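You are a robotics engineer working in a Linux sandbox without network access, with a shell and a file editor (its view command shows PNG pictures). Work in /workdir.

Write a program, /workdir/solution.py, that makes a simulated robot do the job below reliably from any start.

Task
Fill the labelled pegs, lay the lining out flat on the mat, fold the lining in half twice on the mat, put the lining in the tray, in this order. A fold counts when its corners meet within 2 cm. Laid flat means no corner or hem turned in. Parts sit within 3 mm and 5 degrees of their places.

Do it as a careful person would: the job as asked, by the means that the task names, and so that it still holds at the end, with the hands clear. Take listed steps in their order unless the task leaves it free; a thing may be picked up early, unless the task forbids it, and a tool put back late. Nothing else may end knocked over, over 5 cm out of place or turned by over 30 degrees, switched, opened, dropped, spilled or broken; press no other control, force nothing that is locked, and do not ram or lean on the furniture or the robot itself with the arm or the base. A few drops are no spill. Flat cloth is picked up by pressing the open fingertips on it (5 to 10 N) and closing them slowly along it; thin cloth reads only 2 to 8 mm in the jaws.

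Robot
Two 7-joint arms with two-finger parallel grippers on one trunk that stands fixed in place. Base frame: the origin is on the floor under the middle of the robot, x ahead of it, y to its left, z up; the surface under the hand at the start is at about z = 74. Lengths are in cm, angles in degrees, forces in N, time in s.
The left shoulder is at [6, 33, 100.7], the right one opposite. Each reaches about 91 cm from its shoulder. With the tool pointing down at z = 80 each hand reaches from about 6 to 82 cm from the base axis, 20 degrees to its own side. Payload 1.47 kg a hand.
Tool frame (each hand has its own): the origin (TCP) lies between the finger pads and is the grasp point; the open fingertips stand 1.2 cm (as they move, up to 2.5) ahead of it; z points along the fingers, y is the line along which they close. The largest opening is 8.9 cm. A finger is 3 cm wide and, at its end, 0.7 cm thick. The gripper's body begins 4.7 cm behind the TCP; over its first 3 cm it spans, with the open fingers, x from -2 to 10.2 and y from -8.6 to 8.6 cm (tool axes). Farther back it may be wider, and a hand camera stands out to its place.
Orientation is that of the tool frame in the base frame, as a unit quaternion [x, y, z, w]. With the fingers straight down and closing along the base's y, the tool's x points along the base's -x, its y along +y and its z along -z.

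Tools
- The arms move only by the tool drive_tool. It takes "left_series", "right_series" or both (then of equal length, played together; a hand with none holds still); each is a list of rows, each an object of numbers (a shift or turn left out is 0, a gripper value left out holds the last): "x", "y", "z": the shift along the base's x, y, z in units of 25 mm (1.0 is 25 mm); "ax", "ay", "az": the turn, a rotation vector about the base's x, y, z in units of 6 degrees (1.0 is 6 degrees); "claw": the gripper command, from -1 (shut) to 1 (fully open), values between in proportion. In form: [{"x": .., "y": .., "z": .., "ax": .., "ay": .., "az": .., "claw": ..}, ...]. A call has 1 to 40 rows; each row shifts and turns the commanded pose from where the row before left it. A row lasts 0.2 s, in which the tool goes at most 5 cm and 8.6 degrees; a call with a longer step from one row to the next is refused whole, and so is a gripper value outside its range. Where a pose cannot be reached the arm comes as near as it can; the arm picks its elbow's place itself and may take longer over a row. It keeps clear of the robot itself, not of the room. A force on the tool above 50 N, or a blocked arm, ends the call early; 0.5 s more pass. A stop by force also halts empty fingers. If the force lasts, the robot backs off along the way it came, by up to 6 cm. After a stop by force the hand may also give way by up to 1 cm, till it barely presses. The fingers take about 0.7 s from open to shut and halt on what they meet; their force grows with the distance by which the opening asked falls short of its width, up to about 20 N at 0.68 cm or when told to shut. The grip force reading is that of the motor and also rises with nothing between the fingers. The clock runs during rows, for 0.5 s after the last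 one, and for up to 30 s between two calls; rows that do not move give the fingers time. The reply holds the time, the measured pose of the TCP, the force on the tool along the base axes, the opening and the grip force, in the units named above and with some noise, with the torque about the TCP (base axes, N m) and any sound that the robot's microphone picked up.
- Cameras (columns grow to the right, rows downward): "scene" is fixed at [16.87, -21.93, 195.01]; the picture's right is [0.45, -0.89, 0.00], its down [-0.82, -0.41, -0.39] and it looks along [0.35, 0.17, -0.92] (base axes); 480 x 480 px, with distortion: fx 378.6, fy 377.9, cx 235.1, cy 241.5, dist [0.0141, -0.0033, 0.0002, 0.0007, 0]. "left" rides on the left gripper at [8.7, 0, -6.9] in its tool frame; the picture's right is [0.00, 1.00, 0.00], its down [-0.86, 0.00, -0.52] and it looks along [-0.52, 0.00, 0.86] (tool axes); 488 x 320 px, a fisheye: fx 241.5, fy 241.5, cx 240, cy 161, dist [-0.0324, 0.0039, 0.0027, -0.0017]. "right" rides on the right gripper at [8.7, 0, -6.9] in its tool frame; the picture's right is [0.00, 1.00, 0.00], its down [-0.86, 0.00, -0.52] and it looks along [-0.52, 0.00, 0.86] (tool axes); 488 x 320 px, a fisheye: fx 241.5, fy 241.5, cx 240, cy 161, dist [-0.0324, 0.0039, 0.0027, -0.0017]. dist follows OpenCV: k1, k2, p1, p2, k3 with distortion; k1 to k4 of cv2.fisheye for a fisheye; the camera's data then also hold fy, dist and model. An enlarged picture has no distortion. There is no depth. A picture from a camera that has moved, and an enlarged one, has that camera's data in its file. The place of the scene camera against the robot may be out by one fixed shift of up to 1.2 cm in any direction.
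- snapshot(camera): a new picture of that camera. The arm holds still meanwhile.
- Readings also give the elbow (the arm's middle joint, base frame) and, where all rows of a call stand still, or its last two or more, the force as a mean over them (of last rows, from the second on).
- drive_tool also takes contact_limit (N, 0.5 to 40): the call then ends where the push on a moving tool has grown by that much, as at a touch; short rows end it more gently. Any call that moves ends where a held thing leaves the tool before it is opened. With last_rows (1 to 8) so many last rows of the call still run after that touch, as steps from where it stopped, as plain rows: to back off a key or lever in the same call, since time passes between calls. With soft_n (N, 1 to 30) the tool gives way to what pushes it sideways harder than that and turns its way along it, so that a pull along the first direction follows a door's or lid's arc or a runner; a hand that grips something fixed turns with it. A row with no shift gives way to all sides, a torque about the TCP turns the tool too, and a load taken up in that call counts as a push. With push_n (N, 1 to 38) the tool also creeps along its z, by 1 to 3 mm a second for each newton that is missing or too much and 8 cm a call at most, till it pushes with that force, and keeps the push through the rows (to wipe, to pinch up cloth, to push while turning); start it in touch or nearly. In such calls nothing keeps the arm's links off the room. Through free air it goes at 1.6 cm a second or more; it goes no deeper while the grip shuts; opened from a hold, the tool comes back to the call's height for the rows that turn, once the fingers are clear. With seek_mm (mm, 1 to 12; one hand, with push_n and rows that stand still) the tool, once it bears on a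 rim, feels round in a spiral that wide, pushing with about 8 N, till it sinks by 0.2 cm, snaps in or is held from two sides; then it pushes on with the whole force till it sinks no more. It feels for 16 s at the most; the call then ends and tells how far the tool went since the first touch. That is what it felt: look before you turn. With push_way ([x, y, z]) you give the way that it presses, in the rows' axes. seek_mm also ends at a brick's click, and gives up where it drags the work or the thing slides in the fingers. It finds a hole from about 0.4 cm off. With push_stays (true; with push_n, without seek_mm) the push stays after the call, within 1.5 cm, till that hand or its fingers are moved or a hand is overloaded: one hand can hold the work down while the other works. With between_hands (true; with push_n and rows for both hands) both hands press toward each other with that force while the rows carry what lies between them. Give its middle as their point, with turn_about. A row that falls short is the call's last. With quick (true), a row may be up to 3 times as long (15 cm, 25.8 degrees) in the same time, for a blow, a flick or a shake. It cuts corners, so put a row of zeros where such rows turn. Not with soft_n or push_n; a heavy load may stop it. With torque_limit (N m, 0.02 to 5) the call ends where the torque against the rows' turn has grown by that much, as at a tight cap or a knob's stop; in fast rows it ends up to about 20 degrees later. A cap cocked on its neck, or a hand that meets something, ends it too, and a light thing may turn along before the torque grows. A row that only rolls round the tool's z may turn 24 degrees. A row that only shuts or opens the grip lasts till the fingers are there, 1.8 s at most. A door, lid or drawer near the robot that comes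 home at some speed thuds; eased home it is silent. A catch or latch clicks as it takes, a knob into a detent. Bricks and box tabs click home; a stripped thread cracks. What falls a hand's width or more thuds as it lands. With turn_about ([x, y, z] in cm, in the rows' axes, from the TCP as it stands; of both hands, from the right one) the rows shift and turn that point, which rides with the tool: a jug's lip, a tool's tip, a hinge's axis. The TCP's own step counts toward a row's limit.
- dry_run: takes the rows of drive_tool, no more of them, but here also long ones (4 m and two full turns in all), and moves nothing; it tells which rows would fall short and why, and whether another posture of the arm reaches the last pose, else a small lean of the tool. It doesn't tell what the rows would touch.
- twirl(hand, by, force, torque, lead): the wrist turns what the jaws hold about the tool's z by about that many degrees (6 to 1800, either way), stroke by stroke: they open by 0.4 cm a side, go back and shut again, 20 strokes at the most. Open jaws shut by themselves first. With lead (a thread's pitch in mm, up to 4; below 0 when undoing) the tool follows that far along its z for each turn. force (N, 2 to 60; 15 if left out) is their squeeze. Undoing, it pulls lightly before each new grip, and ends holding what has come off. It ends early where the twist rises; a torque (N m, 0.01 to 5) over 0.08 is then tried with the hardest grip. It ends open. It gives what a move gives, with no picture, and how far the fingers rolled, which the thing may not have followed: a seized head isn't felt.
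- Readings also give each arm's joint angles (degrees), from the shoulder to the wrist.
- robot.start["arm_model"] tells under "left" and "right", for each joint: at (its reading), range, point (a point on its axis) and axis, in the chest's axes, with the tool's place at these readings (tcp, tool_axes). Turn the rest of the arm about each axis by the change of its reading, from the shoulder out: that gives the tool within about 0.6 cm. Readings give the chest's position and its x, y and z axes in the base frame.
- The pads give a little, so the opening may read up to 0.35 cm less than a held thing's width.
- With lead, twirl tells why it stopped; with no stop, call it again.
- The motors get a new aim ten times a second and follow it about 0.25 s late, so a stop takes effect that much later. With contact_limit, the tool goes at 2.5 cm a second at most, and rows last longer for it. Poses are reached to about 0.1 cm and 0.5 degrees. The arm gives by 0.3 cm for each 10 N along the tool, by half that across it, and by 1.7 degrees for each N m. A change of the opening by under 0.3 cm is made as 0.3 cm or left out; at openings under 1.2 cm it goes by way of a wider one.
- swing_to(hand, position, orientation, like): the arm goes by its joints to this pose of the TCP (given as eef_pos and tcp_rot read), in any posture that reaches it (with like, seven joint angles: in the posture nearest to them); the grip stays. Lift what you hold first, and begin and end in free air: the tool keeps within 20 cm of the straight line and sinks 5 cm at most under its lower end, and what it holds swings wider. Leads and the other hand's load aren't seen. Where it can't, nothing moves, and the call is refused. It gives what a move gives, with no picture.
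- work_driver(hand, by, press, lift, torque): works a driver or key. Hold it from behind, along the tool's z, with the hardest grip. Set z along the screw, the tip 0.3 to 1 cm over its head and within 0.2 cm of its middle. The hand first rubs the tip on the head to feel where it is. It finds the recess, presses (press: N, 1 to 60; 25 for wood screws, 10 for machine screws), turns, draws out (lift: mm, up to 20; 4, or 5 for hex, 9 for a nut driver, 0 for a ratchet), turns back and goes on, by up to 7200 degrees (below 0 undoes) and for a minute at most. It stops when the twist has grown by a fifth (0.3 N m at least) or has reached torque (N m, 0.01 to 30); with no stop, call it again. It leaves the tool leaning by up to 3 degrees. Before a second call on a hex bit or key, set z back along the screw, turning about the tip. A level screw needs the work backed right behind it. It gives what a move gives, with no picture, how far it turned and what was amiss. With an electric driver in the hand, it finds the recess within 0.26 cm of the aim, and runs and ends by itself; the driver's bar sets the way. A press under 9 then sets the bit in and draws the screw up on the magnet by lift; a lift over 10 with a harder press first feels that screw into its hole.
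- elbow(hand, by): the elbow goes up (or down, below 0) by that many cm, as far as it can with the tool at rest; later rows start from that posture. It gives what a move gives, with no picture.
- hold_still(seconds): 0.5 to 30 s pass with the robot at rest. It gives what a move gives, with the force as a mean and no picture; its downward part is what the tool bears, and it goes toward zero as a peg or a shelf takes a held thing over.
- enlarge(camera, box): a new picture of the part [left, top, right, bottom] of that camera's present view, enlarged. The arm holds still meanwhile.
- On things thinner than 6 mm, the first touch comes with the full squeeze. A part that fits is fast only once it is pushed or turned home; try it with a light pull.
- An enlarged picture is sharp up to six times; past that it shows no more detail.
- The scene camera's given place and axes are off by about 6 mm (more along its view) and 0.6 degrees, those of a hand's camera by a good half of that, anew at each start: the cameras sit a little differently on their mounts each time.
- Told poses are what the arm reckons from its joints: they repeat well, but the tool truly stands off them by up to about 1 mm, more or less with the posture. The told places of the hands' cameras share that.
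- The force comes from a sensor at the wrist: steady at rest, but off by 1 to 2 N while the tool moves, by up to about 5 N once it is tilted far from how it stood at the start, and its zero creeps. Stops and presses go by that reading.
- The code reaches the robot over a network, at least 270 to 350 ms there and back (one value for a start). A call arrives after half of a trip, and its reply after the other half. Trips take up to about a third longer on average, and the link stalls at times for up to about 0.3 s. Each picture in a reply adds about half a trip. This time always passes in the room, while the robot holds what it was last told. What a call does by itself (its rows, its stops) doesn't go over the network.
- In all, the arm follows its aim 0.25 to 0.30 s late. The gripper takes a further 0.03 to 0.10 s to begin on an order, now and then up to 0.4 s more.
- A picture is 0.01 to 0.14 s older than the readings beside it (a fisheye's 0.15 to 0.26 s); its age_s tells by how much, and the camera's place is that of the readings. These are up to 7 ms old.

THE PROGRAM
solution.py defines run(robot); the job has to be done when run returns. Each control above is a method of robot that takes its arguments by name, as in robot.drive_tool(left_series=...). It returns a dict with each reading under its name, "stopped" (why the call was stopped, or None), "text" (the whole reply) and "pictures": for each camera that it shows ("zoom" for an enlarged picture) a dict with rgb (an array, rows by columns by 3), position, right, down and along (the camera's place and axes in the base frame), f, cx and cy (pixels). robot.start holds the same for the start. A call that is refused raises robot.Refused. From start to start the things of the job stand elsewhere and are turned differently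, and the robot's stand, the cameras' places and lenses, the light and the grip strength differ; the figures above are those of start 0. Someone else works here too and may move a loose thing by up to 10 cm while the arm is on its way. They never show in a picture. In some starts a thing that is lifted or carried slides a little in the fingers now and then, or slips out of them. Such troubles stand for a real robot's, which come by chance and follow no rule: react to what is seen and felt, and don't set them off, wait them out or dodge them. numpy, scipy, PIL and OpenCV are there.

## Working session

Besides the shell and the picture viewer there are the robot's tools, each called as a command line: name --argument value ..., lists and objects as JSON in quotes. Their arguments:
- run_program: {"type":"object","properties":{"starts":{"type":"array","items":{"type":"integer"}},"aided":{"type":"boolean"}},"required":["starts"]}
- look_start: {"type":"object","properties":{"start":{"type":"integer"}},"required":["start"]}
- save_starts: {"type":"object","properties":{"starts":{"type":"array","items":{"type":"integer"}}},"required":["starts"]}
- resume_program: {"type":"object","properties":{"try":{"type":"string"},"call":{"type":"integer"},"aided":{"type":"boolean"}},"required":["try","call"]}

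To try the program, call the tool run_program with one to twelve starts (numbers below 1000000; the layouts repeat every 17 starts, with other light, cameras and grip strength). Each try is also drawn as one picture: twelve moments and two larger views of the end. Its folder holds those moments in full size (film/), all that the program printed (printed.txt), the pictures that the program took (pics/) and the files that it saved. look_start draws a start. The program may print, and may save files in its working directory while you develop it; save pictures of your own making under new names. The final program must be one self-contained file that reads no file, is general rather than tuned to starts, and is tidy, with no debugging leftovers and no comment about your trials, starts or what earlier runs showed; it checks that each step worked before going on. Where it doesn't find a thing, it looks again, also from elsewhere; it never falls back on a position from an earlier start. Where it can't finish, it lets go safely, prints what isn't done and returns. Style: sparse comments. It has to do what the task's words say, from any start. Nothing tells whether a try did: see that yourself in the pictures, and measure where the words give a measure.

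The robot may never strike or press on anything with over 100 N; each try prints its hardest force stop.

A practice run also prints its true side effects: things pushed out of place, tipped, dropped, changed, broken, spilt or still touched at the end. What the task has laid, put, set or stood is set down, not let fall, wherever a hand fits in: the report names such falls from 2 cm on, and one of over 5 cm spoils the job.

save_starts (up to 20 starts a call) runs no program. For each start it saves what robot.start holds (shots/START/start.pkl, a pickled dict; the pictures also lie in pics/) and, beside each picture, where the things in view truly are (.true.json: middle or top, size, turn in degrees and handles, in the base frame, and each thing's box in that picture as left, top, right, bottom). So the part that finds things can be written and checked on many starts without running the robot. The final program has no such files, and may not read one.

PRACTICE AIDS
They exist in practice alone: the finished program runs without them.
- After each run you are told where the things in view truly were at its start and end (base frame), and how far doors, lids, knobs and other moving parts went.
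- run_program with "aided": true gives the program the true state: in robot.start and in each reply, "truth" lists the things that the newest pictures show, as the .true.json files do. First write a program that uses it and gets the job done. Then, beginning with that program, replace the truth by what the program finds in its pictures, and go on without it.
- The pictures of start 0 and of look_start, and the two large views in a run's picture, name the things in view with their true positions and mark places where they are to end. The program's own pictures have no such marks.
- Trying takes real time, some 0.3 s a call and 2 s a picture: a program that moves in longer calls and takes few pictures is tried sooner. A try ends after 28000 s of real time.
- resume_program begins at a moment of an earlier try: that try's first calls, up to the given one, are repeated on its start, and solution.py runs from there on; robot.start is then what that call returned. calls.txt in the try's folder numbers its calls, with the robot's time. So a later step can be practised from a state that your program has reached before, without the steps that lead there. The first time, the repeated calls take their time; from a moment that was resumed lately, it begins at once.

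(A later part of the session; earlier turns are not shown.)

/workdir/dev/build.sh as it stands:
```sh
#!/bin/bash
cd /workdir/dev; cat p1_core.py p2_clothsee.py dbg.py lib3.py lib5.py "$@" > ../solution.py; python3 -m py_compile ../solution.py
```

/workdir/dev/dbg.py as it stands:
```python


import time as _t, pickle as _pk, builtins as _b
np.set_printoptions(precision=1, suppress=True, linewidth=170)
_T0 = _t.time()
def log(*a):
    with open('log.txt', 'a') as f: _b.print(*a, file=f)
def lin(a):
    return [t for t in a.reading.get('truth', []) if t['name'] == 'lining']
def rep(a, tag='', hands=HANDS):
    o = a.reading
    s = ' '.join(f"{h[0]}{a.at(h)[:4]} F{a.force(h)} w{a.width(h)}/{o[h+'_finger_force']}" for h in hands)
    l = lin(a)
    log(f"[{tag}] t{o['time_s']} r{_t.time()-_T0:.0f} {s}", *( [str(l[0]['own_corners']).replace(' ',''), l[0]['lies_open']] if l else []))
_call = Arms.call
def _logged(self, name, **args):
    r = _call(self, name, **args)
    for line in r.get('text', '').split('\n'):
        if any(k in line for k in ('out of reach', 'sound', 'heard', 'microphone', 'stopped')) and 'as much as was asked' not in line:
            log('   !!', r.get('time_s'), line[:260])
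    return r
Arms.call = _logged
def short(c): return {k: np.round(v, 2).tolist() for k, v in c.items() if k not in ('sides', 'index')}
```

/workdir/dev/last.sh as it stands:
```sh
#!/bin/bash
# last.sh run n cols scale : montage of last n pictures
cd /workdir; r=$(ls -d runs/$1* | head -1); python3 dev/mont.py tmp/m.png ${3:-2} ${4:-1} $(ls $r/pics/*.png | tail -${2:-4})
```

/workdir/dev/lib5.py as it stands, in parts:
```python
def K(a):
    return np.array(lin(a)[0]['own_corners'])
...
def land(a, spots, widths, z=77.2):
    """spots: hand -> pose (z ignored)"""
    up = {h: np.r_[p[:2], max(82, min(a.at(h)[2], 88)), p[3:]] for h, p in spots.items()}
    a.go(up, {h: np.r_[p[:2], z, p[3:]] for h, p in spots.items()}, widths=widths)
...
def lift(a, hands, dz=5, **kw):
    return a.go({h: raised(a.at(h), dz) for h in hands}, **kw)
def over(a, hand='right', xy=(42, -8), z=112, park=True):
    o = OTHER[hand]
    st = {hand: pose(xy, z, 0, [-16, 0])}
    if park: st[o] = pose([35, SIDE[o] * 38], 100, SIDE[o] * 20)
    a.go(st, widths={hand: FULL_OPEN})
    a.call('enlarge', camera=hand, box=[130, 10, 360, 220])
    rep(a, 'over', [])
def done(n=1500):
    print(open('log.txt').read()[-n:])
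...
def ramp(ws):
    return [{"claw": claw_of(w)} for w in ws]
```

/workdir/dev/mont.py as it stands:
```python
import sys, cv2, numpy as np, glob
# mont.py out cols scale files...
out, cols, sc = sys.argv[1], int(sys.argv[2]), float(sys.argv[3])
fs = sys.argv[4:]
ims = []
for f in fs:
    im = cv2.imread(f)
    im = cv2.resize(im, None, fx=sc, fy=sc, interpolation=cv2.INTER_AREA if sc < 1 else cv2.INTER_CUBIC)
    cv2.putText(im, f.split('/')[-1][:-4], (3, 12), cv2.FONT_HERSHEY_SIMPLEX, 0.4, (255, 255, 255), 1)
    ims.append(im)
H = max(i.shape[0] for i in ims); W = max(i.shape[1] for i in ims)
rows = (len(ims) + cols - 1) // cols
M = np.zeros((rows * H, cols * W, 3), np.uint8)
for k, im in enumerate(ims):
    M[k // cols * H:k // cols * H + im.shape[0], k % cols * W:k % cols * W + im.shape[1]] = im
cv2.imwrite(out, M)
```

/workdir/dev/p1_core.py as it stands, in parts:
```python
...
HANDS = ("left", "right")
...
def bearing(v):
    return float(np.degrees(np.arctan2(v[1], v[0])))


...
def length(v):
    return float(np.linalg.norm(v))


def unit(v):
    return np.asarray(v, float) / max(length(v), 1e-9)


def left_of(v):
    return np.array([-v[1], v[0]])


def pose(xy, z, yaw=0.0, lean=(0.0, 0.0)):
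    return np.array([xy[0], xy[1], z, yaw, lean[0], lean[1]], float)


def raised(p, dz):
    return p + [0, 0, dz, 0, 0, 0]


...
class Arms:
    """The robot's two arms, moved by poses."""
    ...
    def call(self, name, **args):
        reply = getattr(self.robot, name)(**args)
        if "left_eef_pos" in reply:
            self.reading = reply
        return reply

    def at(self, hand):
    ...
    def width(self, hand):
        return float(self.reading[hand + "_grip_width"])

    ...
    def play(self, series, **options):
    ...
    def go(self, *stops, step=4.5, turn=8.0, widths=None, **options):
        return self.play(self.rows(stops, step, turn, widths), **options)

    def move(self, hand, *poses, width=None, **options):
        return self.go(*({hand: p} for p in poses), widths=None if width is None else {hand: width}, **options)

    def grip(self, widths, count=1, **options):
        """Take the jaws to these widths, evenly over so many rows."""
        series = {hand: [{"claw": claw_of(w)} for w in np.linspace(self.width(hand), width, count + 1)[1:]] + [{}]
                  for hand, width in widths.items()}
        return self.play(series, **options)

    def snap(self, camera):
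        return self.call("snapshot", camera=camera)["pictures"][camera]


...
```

View /workdir/tmp/m.png

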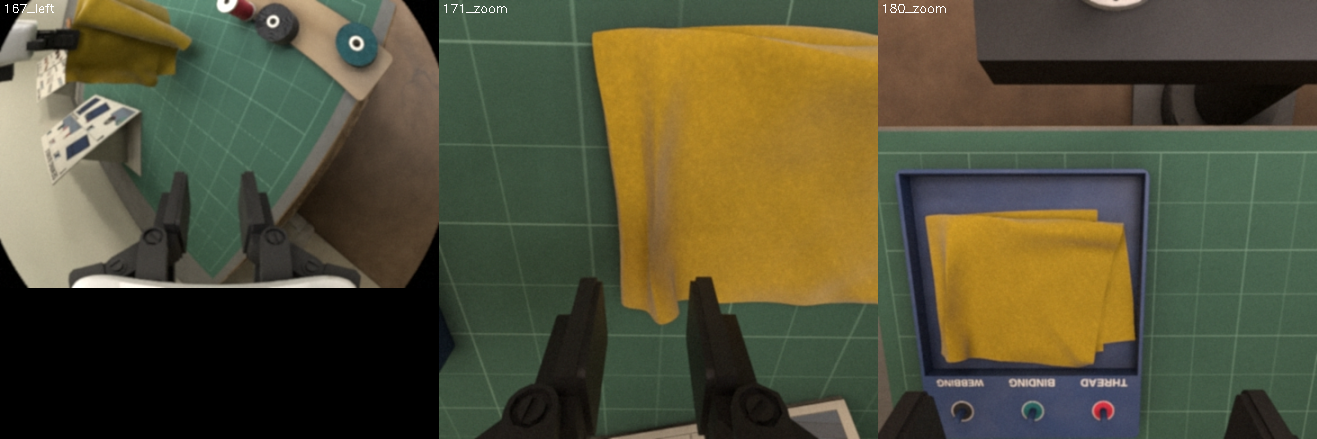

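```bash
cd /workdir/dev; cat >> lib5.py <<'E'
def tent(a, spots, W=6.4, end=2.6, push=8, z=76.4, zoom=None, low=None):
    hs=list(spots)
    land(a,spots,{h:W for h in hs},z=z)
    n=int(round((W-end)/0.95))
    a.play({h:[{}]*3+ramp(np.linspace(W,end,n+1)[1:]) for h in hs}, push_n=push)
    rep(a,'tent',hs); log(lin(a)[0]['top_z'])
    z0={h:a.at(h)[2] for h in hs}
    lift(a,hs,0.8)
    if low is not None:
        a.go({h:np.r_[a.at(h)[:2],z0[h]+low,a.at(h)[3:]] for h in hs})
    for h in (zoom or []): a.call('enlarge',camera=h,box=[150,70,340,280])
    a.grip({h:0 for h in hs},1)
    rep(a,'shut',hs); log(lin(a)[0]['top_z'])
def gaps(a):
    k=K(a); return np.round([length(k[i]-k[j]) for i,j in ((0,1),(2,3),(0,3),(1,2),(0,2),(1,3))],1)
E
cat > e13.py <<'E'
def run(robot):
    a = Arms(robot)
    k=K(a)[:,:2]
    mn,mf=(k[2]+k[3])/2,(k[0]+k[1])/2
    u=unit(mf-mn); y=bearing(u)
    a.go({'left':pose([30,15],88,0),'right':pose([54,-20],88,0)})
    tent(a,{'left':pose(mn+3*u,0,y),'right':pose(mf-3*u,0,y)},zoom=HANDS)
    P={h:a.at(h) for h in HANDS}
    def S(dy,z,l=0): return {h:np.r_[p[0],p[1]+dy,z,p[3],0,l] for h,p in P.items()}
    a.go(S(0,85),S(16,97),step=2.5)
    rep(a,'up')
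    a.go(S(16,95),S(9,93.5),S(1,88,10),S(-8,80,25),S(-11,78.3,25),step=2)
    rep(a,'down')
    a.grip({'left':3,'right':3},1)
    a.go(S(-13,82,25),S(-10,90,0),step=2)
    rep(a,'fold1',[]); log(gaps(a),lin(a)[0])
    a.move('left',pose([35,20],95,0))
    over(a)
    done(3500)
E
./build.sh e13.py
```

```text
(no output)
```

resume_program --try "019_start3" --call 102 --aided true

```text
start 3: the program ran to its end; ended at 264 s after 14 calls; force stops 0; side effects: none; picture: runs/027_start3/film.png
truly, at the start (base frame, cm): spool of red thread middle [31.9, 15.8, 77.3], turned -26.0 degrees; roll of teal binding middle [30.7, 33.3, 75.8], turned 163.0 degrees; roll of black webbing middle [32.5, 22.4, 76.0], turned -97.0 degrees; lining middle [49.7, 19.2, 76.0], its own corners [[46.0, 21.7, 74.1], [41.8, 11.9, 75.5], [58.5, 20.6, 74.1], [52.6, 33.5, 74.1]], 28% lying open; mat top [54.5, -8.0, 74.0], turned -90.0 degrees; tray top [37.7, -42.0, 74.5], turned -90.0 degrees; trimmings board middle [30.6, 25.6, 74.4], turned -102.0 degrees; leaflet middle [77.5, -13.3, 87.3], turned -72.0 degrees; tray middle [41.5, -42.0, 76.5], turned -90.0 degrees
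truly, at the end (base frame, cm): spool of red thread middle [32.0, 25.8, 77.3], turned -26.0 degrees; roll of teal binding middle [30.8, 43.3, 75.8], turned 163.0 degrees; roll of black webbing middle [32.6, 32.4, 76.0], turned -97.0 degrees; lining middle [41.5, -7.3, 74.2], its own corners [[57.2, 2.3, 74.1], [56.3, 0.3, 74.1], [25.3, 1.4, 74.1], [25.2, 2.1, 74.3]], 50% lying open; mat top [54.5, -8.0, 74.0], turned -90.0 degrees; tray top [37.7, -42.0, 74.5], turned -90.0 degrees; trimmings board middle [30.7, 35.6, 74.4], turned -102.0 degrees
[tent] t238.7 r12 l[28.5 -5.9 76.7  0. ] F[0.  0.2 9.1] w2.6/1.1 r[54.2 -5.6 76.7 -0.2] F[-0.2 -0.8  8.5] w2.49/1.8 [[57.5,11.5,74.1],[57.2,-22.9,74.9],[25.5,-23.5,74.1],[25.5,12.0,74.2]] 0.89
75.9
   !! 239.9 stopped in row 1 (left hand): the held thing left the tool; the commanded pose is now the measured one
[shut] t242.4 r19 l[28.3 -5.7 77.2  0. ] F[-0.  -0.2  0.2] w0.24/22.3 r[53.9 -5.7 76.9 -0.1] F[0.1 0.  0.3] w0.24/22.2 [[57.4,11.7,74.1],[57.1,-22.6,74.9],[25.5,-23.3,74.1],[25.5,12.0,74.1]] 0.9
76.3
[up] t246.5 r31 l[28.3 10.3 97.   0. ] F[ 0.   0.  -0.2] w0.24/21.6 r[53.9 10.3 97.  -0.1] F[0.  0.  0.2] w0.24/21.4 [[57.1,10.9,76.2],[56.5,8.8,77.1],[25.5,9.3,76.5],[26.1,9.5,76.6]] 0.08
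[down] t252.2 r51 l[ 28.3 -16.7  78.4   0.2] F[ 0.1 -0.2 -0.2] w0.24/21.6 r[ 53.9 -16.7  78.3  -0.2] F[0.1 0.4 0.6] w0.24/22.0 [[57.2,2.3,74.1],[56.3,0.3,74.1],[25.3,1.3,74.1],[25.2,2.0,74.3]] 0.49
[fold1] t257.0 r61  [[57.2,2.3,74.1],[56.3,0.3,74.1],[25.3,1.4,74.1],[25.2,2.1,74.3]] 0.5
[ 2.2  0.7 32.  31.  31.9 31.2] {'name': 'lining', 'centre': [41.5, -7.3, 74.2], 'corners': [[25.2, 2.1, 74.3], [25.4, -17.1, 75.6], [57.7, -17.1, 75.4], [57.2, 2.3, 74.1]], 'top_z': 75.6, 'own_corners': [[57.2, 2.3, 74.1], [56.3, 0.3, 74.1], [25.3, 1.4, 74.1], [25.2, 2.1, 74.3]], 'lies_open': 0.5}
[over] t262.9 r67  [[57.2,2.3,74.1],[56.3,0.3,74.1],[25.3,1.4,74.1],[25.2,2.1,74.3]] 0.5
```

```bash
cd /workdir; dev/last.sh 027 3 3 0.9
```

```text
(no output)
```

View /workdir/tmp/m.png

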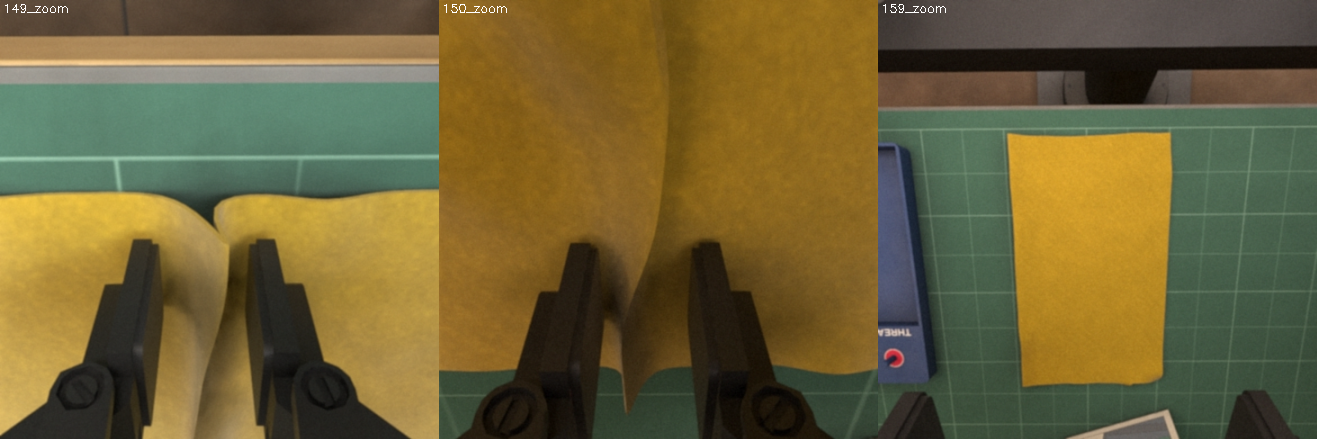

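```bash
cd /workdir/dev; tail -1 ../runs/027_start3/calls.txt
cat > e14.py <<'E'
def run(robot):
    a = Arms(robot)
    k=K(a)[:,:2]
    mn,mf=k[3],k[0]
    u=unit(mf-mn); y=bearing(u); c=(mf+mn)/2
    a.go({'left':pose([41,12],90,270),'right':pose([41,-22],90,-270)})
    W=5.2
    land(a,{'left':pose(c-2.5*left_of(u),0,y+270),'right':pose(c-16.5*left_of(u),0,y-270)},{h:W for h in HANDS},z=76.8)
    a.play({h:[{}]*3+ramp(np.linspace(W,0,6)[1:]) for h in HANDS}, push_n=8)
    rep(a,'shut'); log(lin(a)[0]['top_z'])
    P={h:a.at(h) for h in HANDS}
    def S(dx,z,l=0): return {h:np.r_[p[0]+dx,p[1],z,p[3],l,0] for h,p in P.items()}
    a.go(S(0,85),S(-10,94),step=2.5)
    rep(a,'up')
    a.go(S(-10,91.5),S(-4,90),S(3,85),S(10,79),S(12,77.5),step=2)
    rep(a,'down')
    a.grip({'left':3,'right':3},1)
    a.go(S(12,86),step=2)
    rep(a,'fold2',[]); log(gaps(a),lin(a)[0])
    a.snap('left');a.snap('right')
    a.call('enlarge',camera='left',box=[150,70,340,280])
    done(3500)
E
./build.sh e14.py
```

```text
116 263.3 s enlarge
```

resume_program --try "027_start3" --call 116 --aided true

```text
start 3: the program ran to its end; ended at 297 s after 10 calls; force stops 0; side effects: none; picture: runs/028_start3/film.png
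truly, at the start (base frame, cm): spool of red thread middle [31.9, 15.8, 77.3], turned -26.0 degrees; roll of teal binding middle [30.7, 33.3, 75.8], turned 163.0 degrees; roll of black webbing middle [32.5, 22.4, 76.0], turned -97.0 degrees; lining middle [49.7, 19.2, 76.0], its own corners [[46.0, 21.7, 74.1], [41.8, 11.9, 75.5], [58.5, 20.6, 74.1], [52.6, 33.5, 74.1]], 28% lying open; mat top [54.5, -8.0, 74.0], turned -90.0 degrees; tray top [37.7, -42.0, 74.5], turned -90.0 degrees; trimmings board middle [30.6, 25.6, 74.4], turned -102.0 degrees; leaflet middle [77.5, -13.3, 87.3], turned -72.0 degrees; tray middle [41.5, -42.0, 76.5], turned -90.0 degrees
truly, at the end (base frame, cm): spool of red thread middle [32.0, 25.8, 77.3], turned -26.0 degrees; roll of black webbing middle [32.6, 32.4, 76.0], turned -97.0 degrees; lining middle [45.4, -10.4, 74.8], its own corners [[39.0, 1.2, 74.2], [42.5, -13.4, 74.1], [33.2, -8.2, 74.1], [38.6, 0.6, 74.3]], 31% lying open; mat top [54.5, -8.0, 74.0], turned -90.0 degrees; tray top [37.7, -42.0, 74.5], turned -90.0 degrees; leaflet middle [77.5, -13.3, 87.3], turned -72.0 degrees; tray middle [41.5, -42.0, 76.5], turned -90.0 degrees; trimmings board middle [30.7, 35.6, 74.4], turned -102.0 degrees
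[shut] t284.3 r99 l[ 41.3  -0.6  76.8 270.4] F[0.3 0.3 7.8] w0.53/4.5 r[  41.4  -14.2   76.7 -269.8] F[-0.8  1.   8. ] w0.44/21.2 [[54.2,2.6,74.1],[55.0,-0.3,74.1],[27.3,1.1,74.1],[27.2,1.5,74.3]] 0.44
76.2
[up] t287.1 r111 l[ 31.1  -0.4  93.4 270.4] F[ 0.3 -0.3 -0.4] w0.24/21.7 r[  31.3  -14.3   93.6 -269.9] F[ 0.   0.2 -0.3] w0.4/22.2 [[32.8,1.4,76.7],[38.7,-13.2,75.0],[31.2,-4.8,74.1],[30.2,-0.2,76.5]] 0.15
[down] t291.8 r129 l[ 53.3  -0.5  77.5 270.4] F[0.1 0.  0.2] w0.24/22.3 r[  53.4  -14.2   77.6 -269.8] F[0.  0.4 1.8] w0.44/21.7 [[39.1,1.1,74.3],[42.6,-13.4,74.1],[33.5,-8.2,74.1],[38.7,0.5,74.3]] 0.29
[fold2] t295.1 r137  [[39.0,1.2,74.2],[42.5,-13.4,74.1],[33.2,-8.2,74.1],[38.6,0.6,74.3]] 0.31
[15.  10.3  0.7 10.7 11.  14.5] {'name': 'lining', 'centre': [45.4, -10.4, 74.8], 'corners': [[39.0, 1.2, 74.2], [39.2, -21.5, 75.7], [55.1, -16.8, 75.5], [54.8, 2.3, 75.0]], 'top_z': 76.6, 'own_corners': [[39.0, 1.2, 74.2], [42.5, -13.4, 74.1], [33.2, -8.2, 74.1], [38.6, 0.6, 74.3]], 'lies_open': 0.31}
```

```bash
cd /workdir; dev/last.sh 028 3 3 0.9
```

```text
(no output)
```

View /workdir/tmp/m.png

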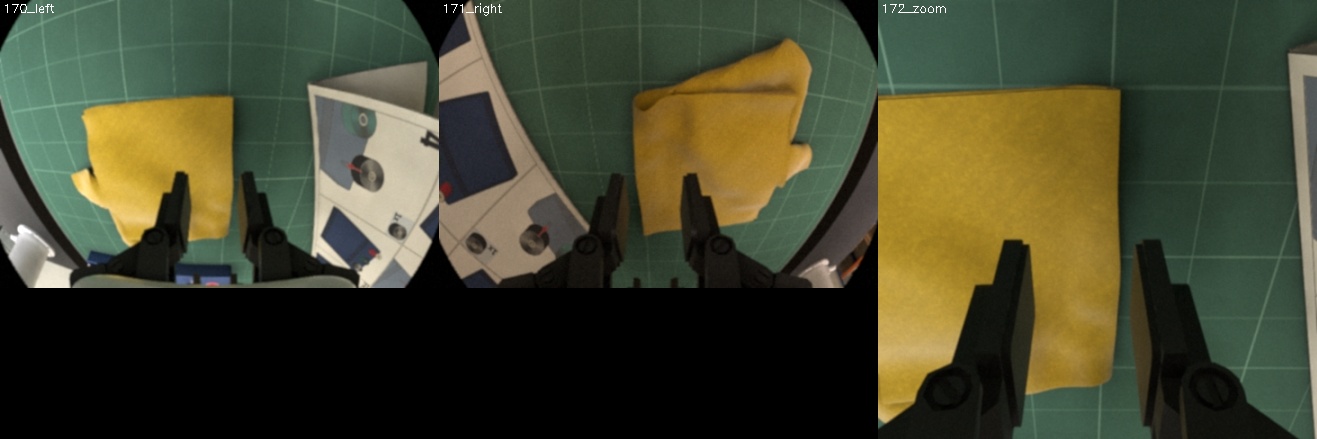

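```bash
cd /workdir/dev; 
cat > e15.py <<'E'
def run(robot):
    a = Arms(robot)
    k0=K(a); k=k0[:,:2]
    mn,mf=k[3],k[0]
    u=unit(mf-mn); y=bearing(u); c=(mf+mn)/2
    a.go({'right':pose([41,-25],95,0),'left':pose([41,10],90,90)})
    W=6.4
    land(a,{'right':pose(c-2.0*left_of(u),0,y-90)},{'right':W},z=76.5)
    a.move('left',pose([41,16],80,90,[0,-50]),width=8.9)
    h='right'
    a.play({h:[{}]*3}, push_n=10)
    for w in (5.4,4.4,3.4,2.4,1.4,0):
        a.play({h:ramp([w])}, push_n=10)
        log(w,a.width(h),a.reading[h+'_finger_force'],(K(a)-k0)[:,0],lin(a)[0]['top_z'])
        a.call('enlarge',camera='right',box=[180,80,310,210])
    done(3500)
E
./build.sh e15.py
```

```text
(no output)
```

resume_program --try "027_start3" --call 116 --aided true

```text
start 3: the program ran to its end; ended at 285 s after 16 calls; force stops 2, the hardest at 62 N; side effects: none; picture: runs/029_start3/film.png
truly, at the start (base frame, cm): spool of red thread middle [31.9, 15.8, 77.3], turned -26.0 degrees; roll of teal binding middle [30.7, 33.3, 75.8], turned 163.0 degrees; roll of black webbing middle [32.5, 22.4, 76.0], turned -97.0 degrees; lining middle [49.7, 19.2, 76.0], its own corners [[46.0, 21.7, 74.1], [41.8, 11.9, 75.5], [58.5, 20.6, 74.1], [52.6, 33.5, 74.1]], 28% lying open; mat top [54.5, -8.0, 74.0], turned -90.0 degrees; tray top [37.7, -42.0, 74.5], turned -90.0 degrees; trimmings board middle [30.6, 25.6, 74.4], turned -102.0 degrees; leaflet middle [77.5, -13.3, 87.3], turned -72.0 degrees; tray middle [41.5, -42.0, 76.5], turned -90.0 degrees
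truly, at the end (base frame, cm): spool of red thread middle [32.0, 25.8, 77.3], turned -26.0 degrees; roll of teal binding middle [30.8, 43.3, 75.8], turned 163.0 degrees; roll of black webbing middle [32.6, 32.4, 76.0], turned -97.0 degrees; lining middle [41.5, -7.3, 74.2], its own corners [[57.2, 2.3, 74.1], [56.3, 0.3, 74.1], [25.3, 1.4, 74.1], [25.2, 2.1, 74.3]], 50% lying open; mat top [54.5, -8.0, 74.0], turned -90.0 degrees; trimmings board middle [30.7, 35.6, 74.4], turned -102.0 degrees; leaflet middle [77.5, -13.3, 87.3], turned -72.0 degrees
   !! 270.6 right hand out of reach, approached as far as the arm can: row 14 (row 14: the arm would meet the other arm; short by 3.1 cm and 0.0 degrees)
   !! 270.6 stopped in row 14 (left hand): the force on the tool passed its limit at 58 N (the readings are from after the stop) (hand on the other arm); the commanded pose is now the measured one
   !! 272.6 stopped in row 6 (right hand): the force on the tool passed its limit at 62 N (the readings are from after the stop) (hand on the other arm); the commanded pose is now the measured one
5.4 5.39 0.1 [0. 0. 0. 0.] 75.6
4.4 4.4 0.0 [0. 0. 0. 0.] 75.6
3.4 3.41 0.0 [0. 0. 0. 0.] 75.6
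2.4 2.4 0.1 [0. 0. 0. 0.] 75.6
1.4 1.41 0.0 [0. 0. 0. 0.] 75.6
0 0.0 18.4 [0. 0. 0. 0.] 75.6
```

```bash
cd /workdir; dev/last.sh 029 6 3 0.8
```

```text
(no output)
```

View /workdir/tmp/m.png

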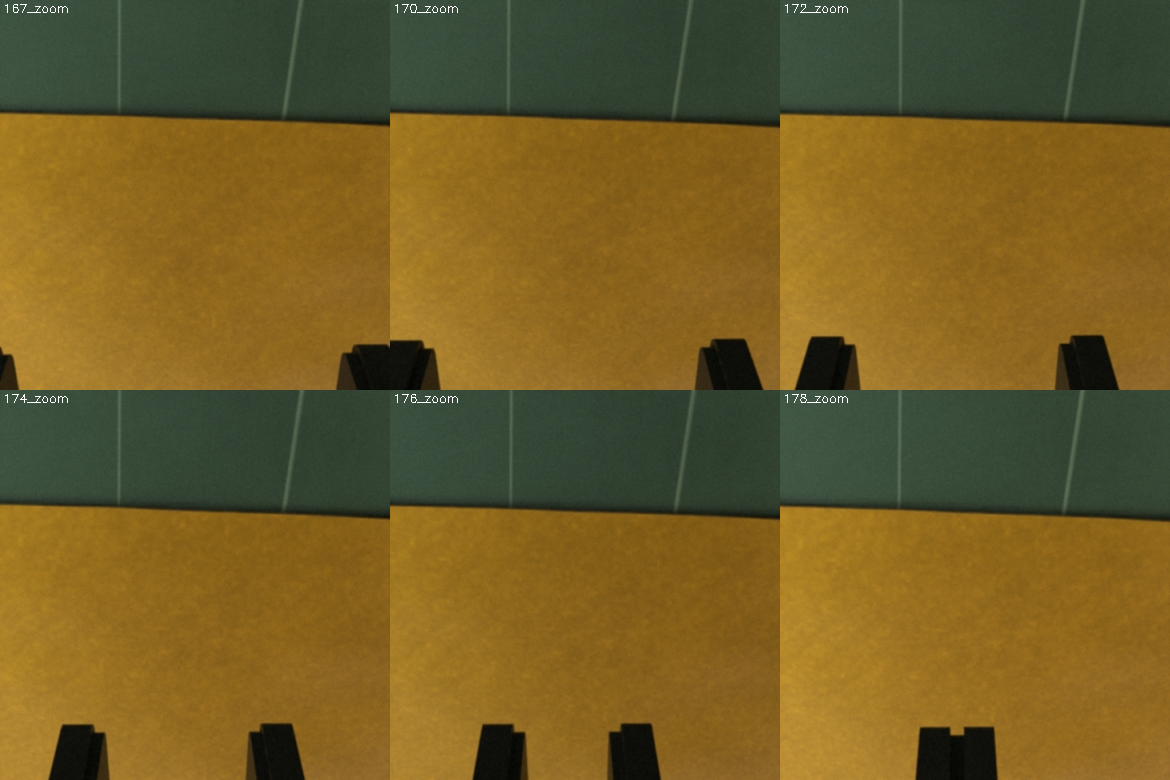

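```bash
cd /workdir/dev
python3 - <<'E'
s=open('e15.py').read()
s=s.replace("'left':pose([41,10],90,90)","'left':pose([38,30],100,20)").replace("    a.move('left',pose([41,16],80,90,[0,-50]),width=8.9)\n","").replace("[180,80,310,210]","[175,110,315,250]").replace("c-2.0*left","c-1.6*left")
open('e15.py','w').write(s)
E
./build.sh e15.py
```

```text
(no output)
```

resume_program --try "027_start3" --call 116 --aided true

```text
start 3: the program ran to its end; ended at 283 s after 15 calls; force stops 0; side effects: bundle lining is still touched; picture: runs/030_start3/film.png
truly, at the start (base frame, cm): spool of red thread middle [31.9, 15.8, 77.3], turned -26.0 degrees; roll of teal binding middle [30.7, 33.3, 75.8], turned 163.0 degrees; roll of black webbing middle [32.5, 22.4, 76.0], turned -97.0 degrees; lining middle [49.7, 19.2, 76.0], its own corners [[46.0, 21.7, 74.1], [41.8, 11.9, 75.5], [58.5, 20.6, 74.1], [52.6, 33.5, 74.1]], 28% lying open; mat top [54.5, -8.0, 74.0], turned -90.0 degrees; tray top [37.7, -42.0, 74.5], turned -90.0 degrees; trimmings board middle [30.6, 25.6, 74.4], turned -102.0 degrees; leaflet middle [77.5, -13.3, 87.3], turned -72.0 degrees; tray middle [41.5, -42.0, 76.5], turned -90.0 degrees
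truly, at the end (base frame, cm): spool of red thread middle [32.0, 25.8, 77.3], turned -26.0 degrees; roll of teal binding middle [30.8, 43.3, 75.8], turned 163.0 degrees; roll of black webbing middle [32.6, 32.4, 76.0], turned -97.0 degrees; lining middle [41.7, -6.4, 74.3], its own corners [[54.3, 4.1, 74.1], [54.3, 1.7, 74.1], [28.2, 3.2, 74.1], [28.4, 4.0, 74.2]], 46% lying open; mat top [54.5, -8.0, 74.0], turned -90.0 degrees; trimmings board middle [30.7, 35.6, 74.4], turned -102.0 degrees; leaflet middle [77.5, -13.3, 87.3], turned -72.0 degrees; tray middle [41.5, -42.0, 76.5], turned -90.0 degrees
5.4 5.48 2.8 [-0.3 -0.2  0.6  0.6] 75.6
4.4 4.49 2.8 [-0.9 -0.8  1.2  1.2] 75.7
3.4 3.37 1.3 [-1.5 -1.3  1.9  1.9] 75.9
2.4 2.49 2.5 [-2.  -1.8  2.5  2.6] 75.8
1.4 1.61 4.1 [-2.7 -2.   2.7  2.9] 75.9
0 1.23 21.3 [-2.9 -2.   2.9  3.2] 75.9
```

```bash
cd /workdir; dev/last.sh 030 6 3 0.8
```

```text
(no output)
```

View /workdir/tmp/m.png

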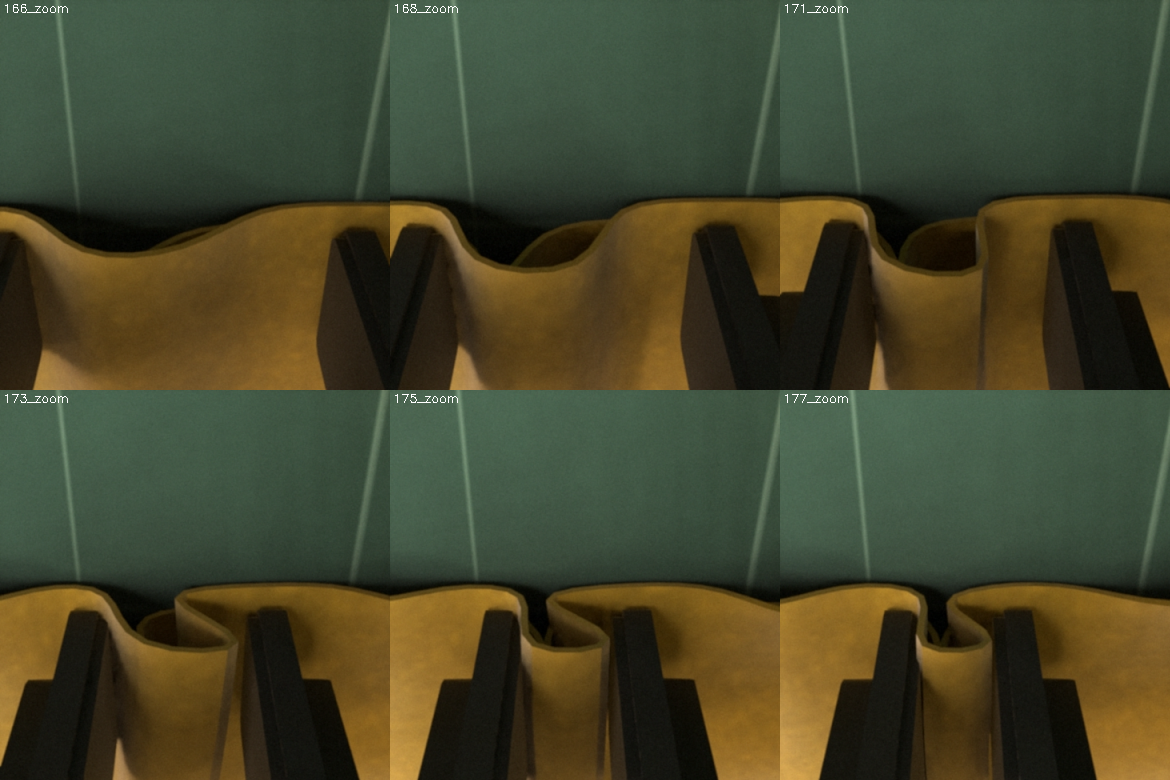

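```bash
cd /workdir/dev
cat > e15.py <<'E'
def run(robot):
    a = Arms(robot)
    k0=K(a); k=k0[:,:2]
    mn,mf=k[3],k[0]
    u=unit(mf-mn); y=bearing(u); c=(mf+mn)/2
    a.go({'right':pose([41,-25],95,0),'left':pose([38,30],100,20)})
    W=4.2
    land(a,{'right':pose(c-1.8*left_of(u),0,y-90)},{'right':W},z=76.8)
    h='right'
    def st(w):
        log(w,a.at(h)[2],a.width(h),a.reading[h+'_finger_force'],(K(a)-k0)[:,0],lin(a)[0]['top_z'])
        a.call('enlarge',camera='right',box=[175,110,315,250])
    a.play({h:[{}]*3}, push_n=8)
    for w in (3.3,2.3,1.3):
        a.play({h:ramp([w])}, push_n=8)
        st(w)
    lift(a,[h],0.5); st('eased')
    a.grip({h:0}); st('shut')
    lift(a,[h],5); st('lifted')
    done(3500)
E
./build.sh e15.py
```

```text
(no output)
```

resume_program --try "027_start3" --call 116 --aided true

```text
start 3: the program ran to its end; ended at 288 s after 15 calls; force stops 0; side effects: bundle lining is still touched; picture: runs/031_start3/film.png
truly, at the start (base frame, cm): spool of red thread middle [31.9, 15.8, 77.3], turned -26.0 degrees; roll of teal binding middle [30.7, 33.3, 75.8], turned 163.0 degrees; roll of black webbing middle [32.5, 22.4, 76.0], turned -97.0 degrees; lining middle [49.7, 19.2, 76.0], its own corners [[46.0, 21.7, 74.1], [41.8, 11.9, 75.5], [58.5, 20.6, 74.1], [52.6, 33.5, 74.1]], 28% lying open; mat top [54.5, -8.0, 74.0], turned -90.0 degrees; tray top [37.7, -42.0, 74.5], turned -90.0 degrees; trimmings board middle [30.6, 25.6, 74.4], turned -102.0 degrees; leaflet middle [77.5, -13.3, 87.3], turned -72.0 degrees; tray middle [41.5, -42.0, 76.5], turned -90.0 degrees
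truly, at the end (base frame, cm): spool of red thread middle [32.0, 25.8, 77.3], turned -26.0 degrees; roll of teal binding middle [30.8, 43.3, 75.8], turned 163.0 degrees; roll of black webbing middle [32.6, 32.4, 76.0], turned -97.0 degrees; lining middle [41.5, -6.4, 74.9], its own corners [[53.0, 5.3, 74.1], [55.8, 0.9, 74.1], [26.1, 2.1, 74.1], [28.9, 4.2, 74.1]], 49% lying open; mat top [54.5, -8.0, 74.0], turned -90.0 degrees; trimmings board middle [30.7, 35.6, 74.4], turned -102.0 degrees; leaflet middle [77.5, -13.3, 87.3], turned -72.0 degrees; tray middle [41.5, -42.0, 76.5], turned -90.0 degrees
3.3 76.77 3.37 1.6 [-0.3 -0.3  0.7  0.7] 75.6
2.3 76.8 2.24 2.0 [-0.8 -0.5  0.8  1.4] 75.7
1.3 76.8 1.32 1.1 [-1.4 -0.6  0.8  1.8] 75.8
eased 76.87 1.23 0.1 [-1.4 -0.6  0.8  1.8] 75.8
shut 76.88 0.29 5.1 [-2.  -0.6  0.8  1.8] 75.8
lifted 81.85 0.29 5.4 [-4.2 -0.5  0.8  3.7] 80.8
```

```bash
cd /workdir; dev/last.sh 031 6 3 0.7
```

```text
(no output)
```

View /workdir/tmp/m.png

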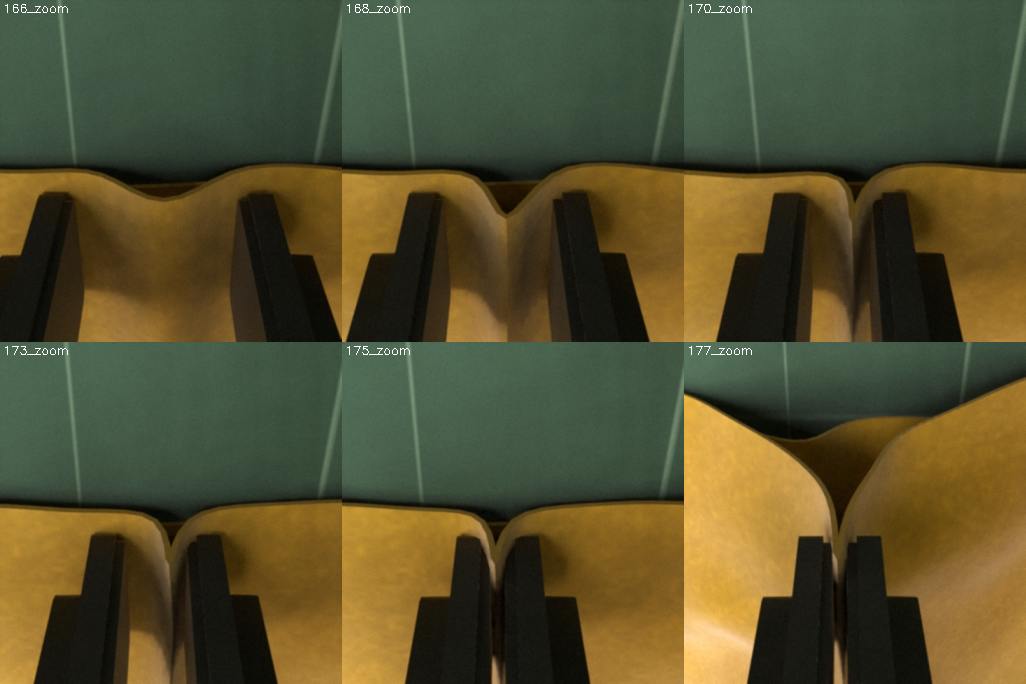

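```bash
cd /workdir/dev
cat > e15.py <<'E'
def run(robot):
    a = Arms(robot)
    k0=K(a); k=k0[:,:2]
    mn,mf=k[3],k[0]
    u=unit(mf-mn); y=bearing(u); c=(mf+mn)/2
    a.go({'right':pose([41,-25],95,0),'left':pose([38,30],100,20)})
    h='right'
    def st(w,box=[175,110,315,250]):
        log(w,a.at(h)[2],a.width(h),a.reading[h+'_finger_force'],(K(a)-k0)[:,0],lin(a)[0]['top_z'])
        a.call('enlarge',camera='right',box=box)
    for d,W,E,box in ((17.5,4.6,2.2,[140,0,350,210]),(10,5.6,3.0,[140,20,350,230]),(2,5.6,3.0,[175,110,315,250])):
        p=pose(c-d*left_of(u),79.5,y-90)
        a.move(h,p,raised(p,-2.6),width=W)
        a.play({h:[{}]*3+ramp(np.linspace(W,E,4)[1:])}, push_n=10)
        st(d,box)
        lift(a,[h],0.8)
        if d>3: a.grip({h:5.6}); lift(a,[h],2.5)
    st('eased')
    a.grip({h:0}); st('shut')
    lift(a,[h],5); st('lifted')
    done(3500)
E
./build.sh e15.py
```

```text
(no output)
```

resume_program --try "027_start3" --call 116 --aided true

```text
start 3: the program ran to its end; ended at 297 s after 22 calls; force stops 0; side effects: bundle lining is still touched; picture: runs/032_start3/film.png
truly, at the start (base frame, cm): spool of red thread middle [31.9, 15.8, 77.3], turned -26.0 degrees; roll of teal binding middle [30.7, 33.3, 75.8], turned 163.0 degrees; roll of black webbing middle [32.5, 22.4, 76.0], turned -97.0 degrees; lining middle [49.7, 19.2, 76.0], its own corners [[46.0, 21.7, 74.1], [41.8, 11.9, 75.5], [58.5, 20.6, 74.1], [52.6, 33.5, 74.1]], 28% lying open; mat top [54.5, -8.0, 74.0], turned -90.0 degrees; tray top [37.7, -42.0, 74.5], turned -90.0 degrees; trimmings board middle [30.6, 25.6, 74.4], turned -102.0 degrees; leaflet middle [77.5, -13.3, 87.3], turned -72.0 degrees; tray middle [41.5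, -42.0, 76.5], turned -90.0 degrees
truly, at the end (base frame, cm): spool of red thread middle [32.0, 25.8, 77.3], turned -26.0 degrees; roll of teal binding middle [30.8, 43.3, 75.8], turned 163.0 degrees; roll of black webbing middle [32.6, 32.4, 76.0], turned -97.0 degrees; lining middle [41.5, -6.2, 75.8], its own corners [[51.1, 4.4, 74.1], [51.7, 1.9, 74.1], [29.8, 3.0, 74.1], [30.5, 3.7, 74.2]], 37% lying open; mat top [54.5, -8.0, 74.0], turned -90.0 degrees; trimmings board middle [30.7, 35.6, 74.4], turned -102.0 degrees; leaflet middle [77.5, -13.3, 87.3], turned -72.0 degrees; tray middle [41.5, -42.0, 76.5], turned -90.0 degrees
17.5 76.76 2.24 1.0 [-0.1 -0.1  0.2  0.1] 75.7
   !! 274.3 stopped in row 1 (right hand): the held thing left the tool; the commanded pose is now the measured one
10 76.71 2.99 2.5 [-0.9 -0.7  1.3  1.3] 77.1
   !! 282.7 stopped in row 1 (right hand): the held thing left the tool; the commanded pose is now the measured one
2 76.76 3.08 2.6 [-2.4 -2.1  2.6  2.8] 77.4
eased 76.97 2.97 0.1 [-2.4 -2.1  2.6  2.8] 77.4
shut 77.22 0.59 13.4 [-3.4 -2.4  2.5  2.9] 77.7
lifted 82.04 0.4 22.2 [-6.1 -4.6  4.5  5.3] 82.4
```

```bash
cd /workdir; dev/last.sh 032 6 3 0.7
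```

```text
(no output)
```

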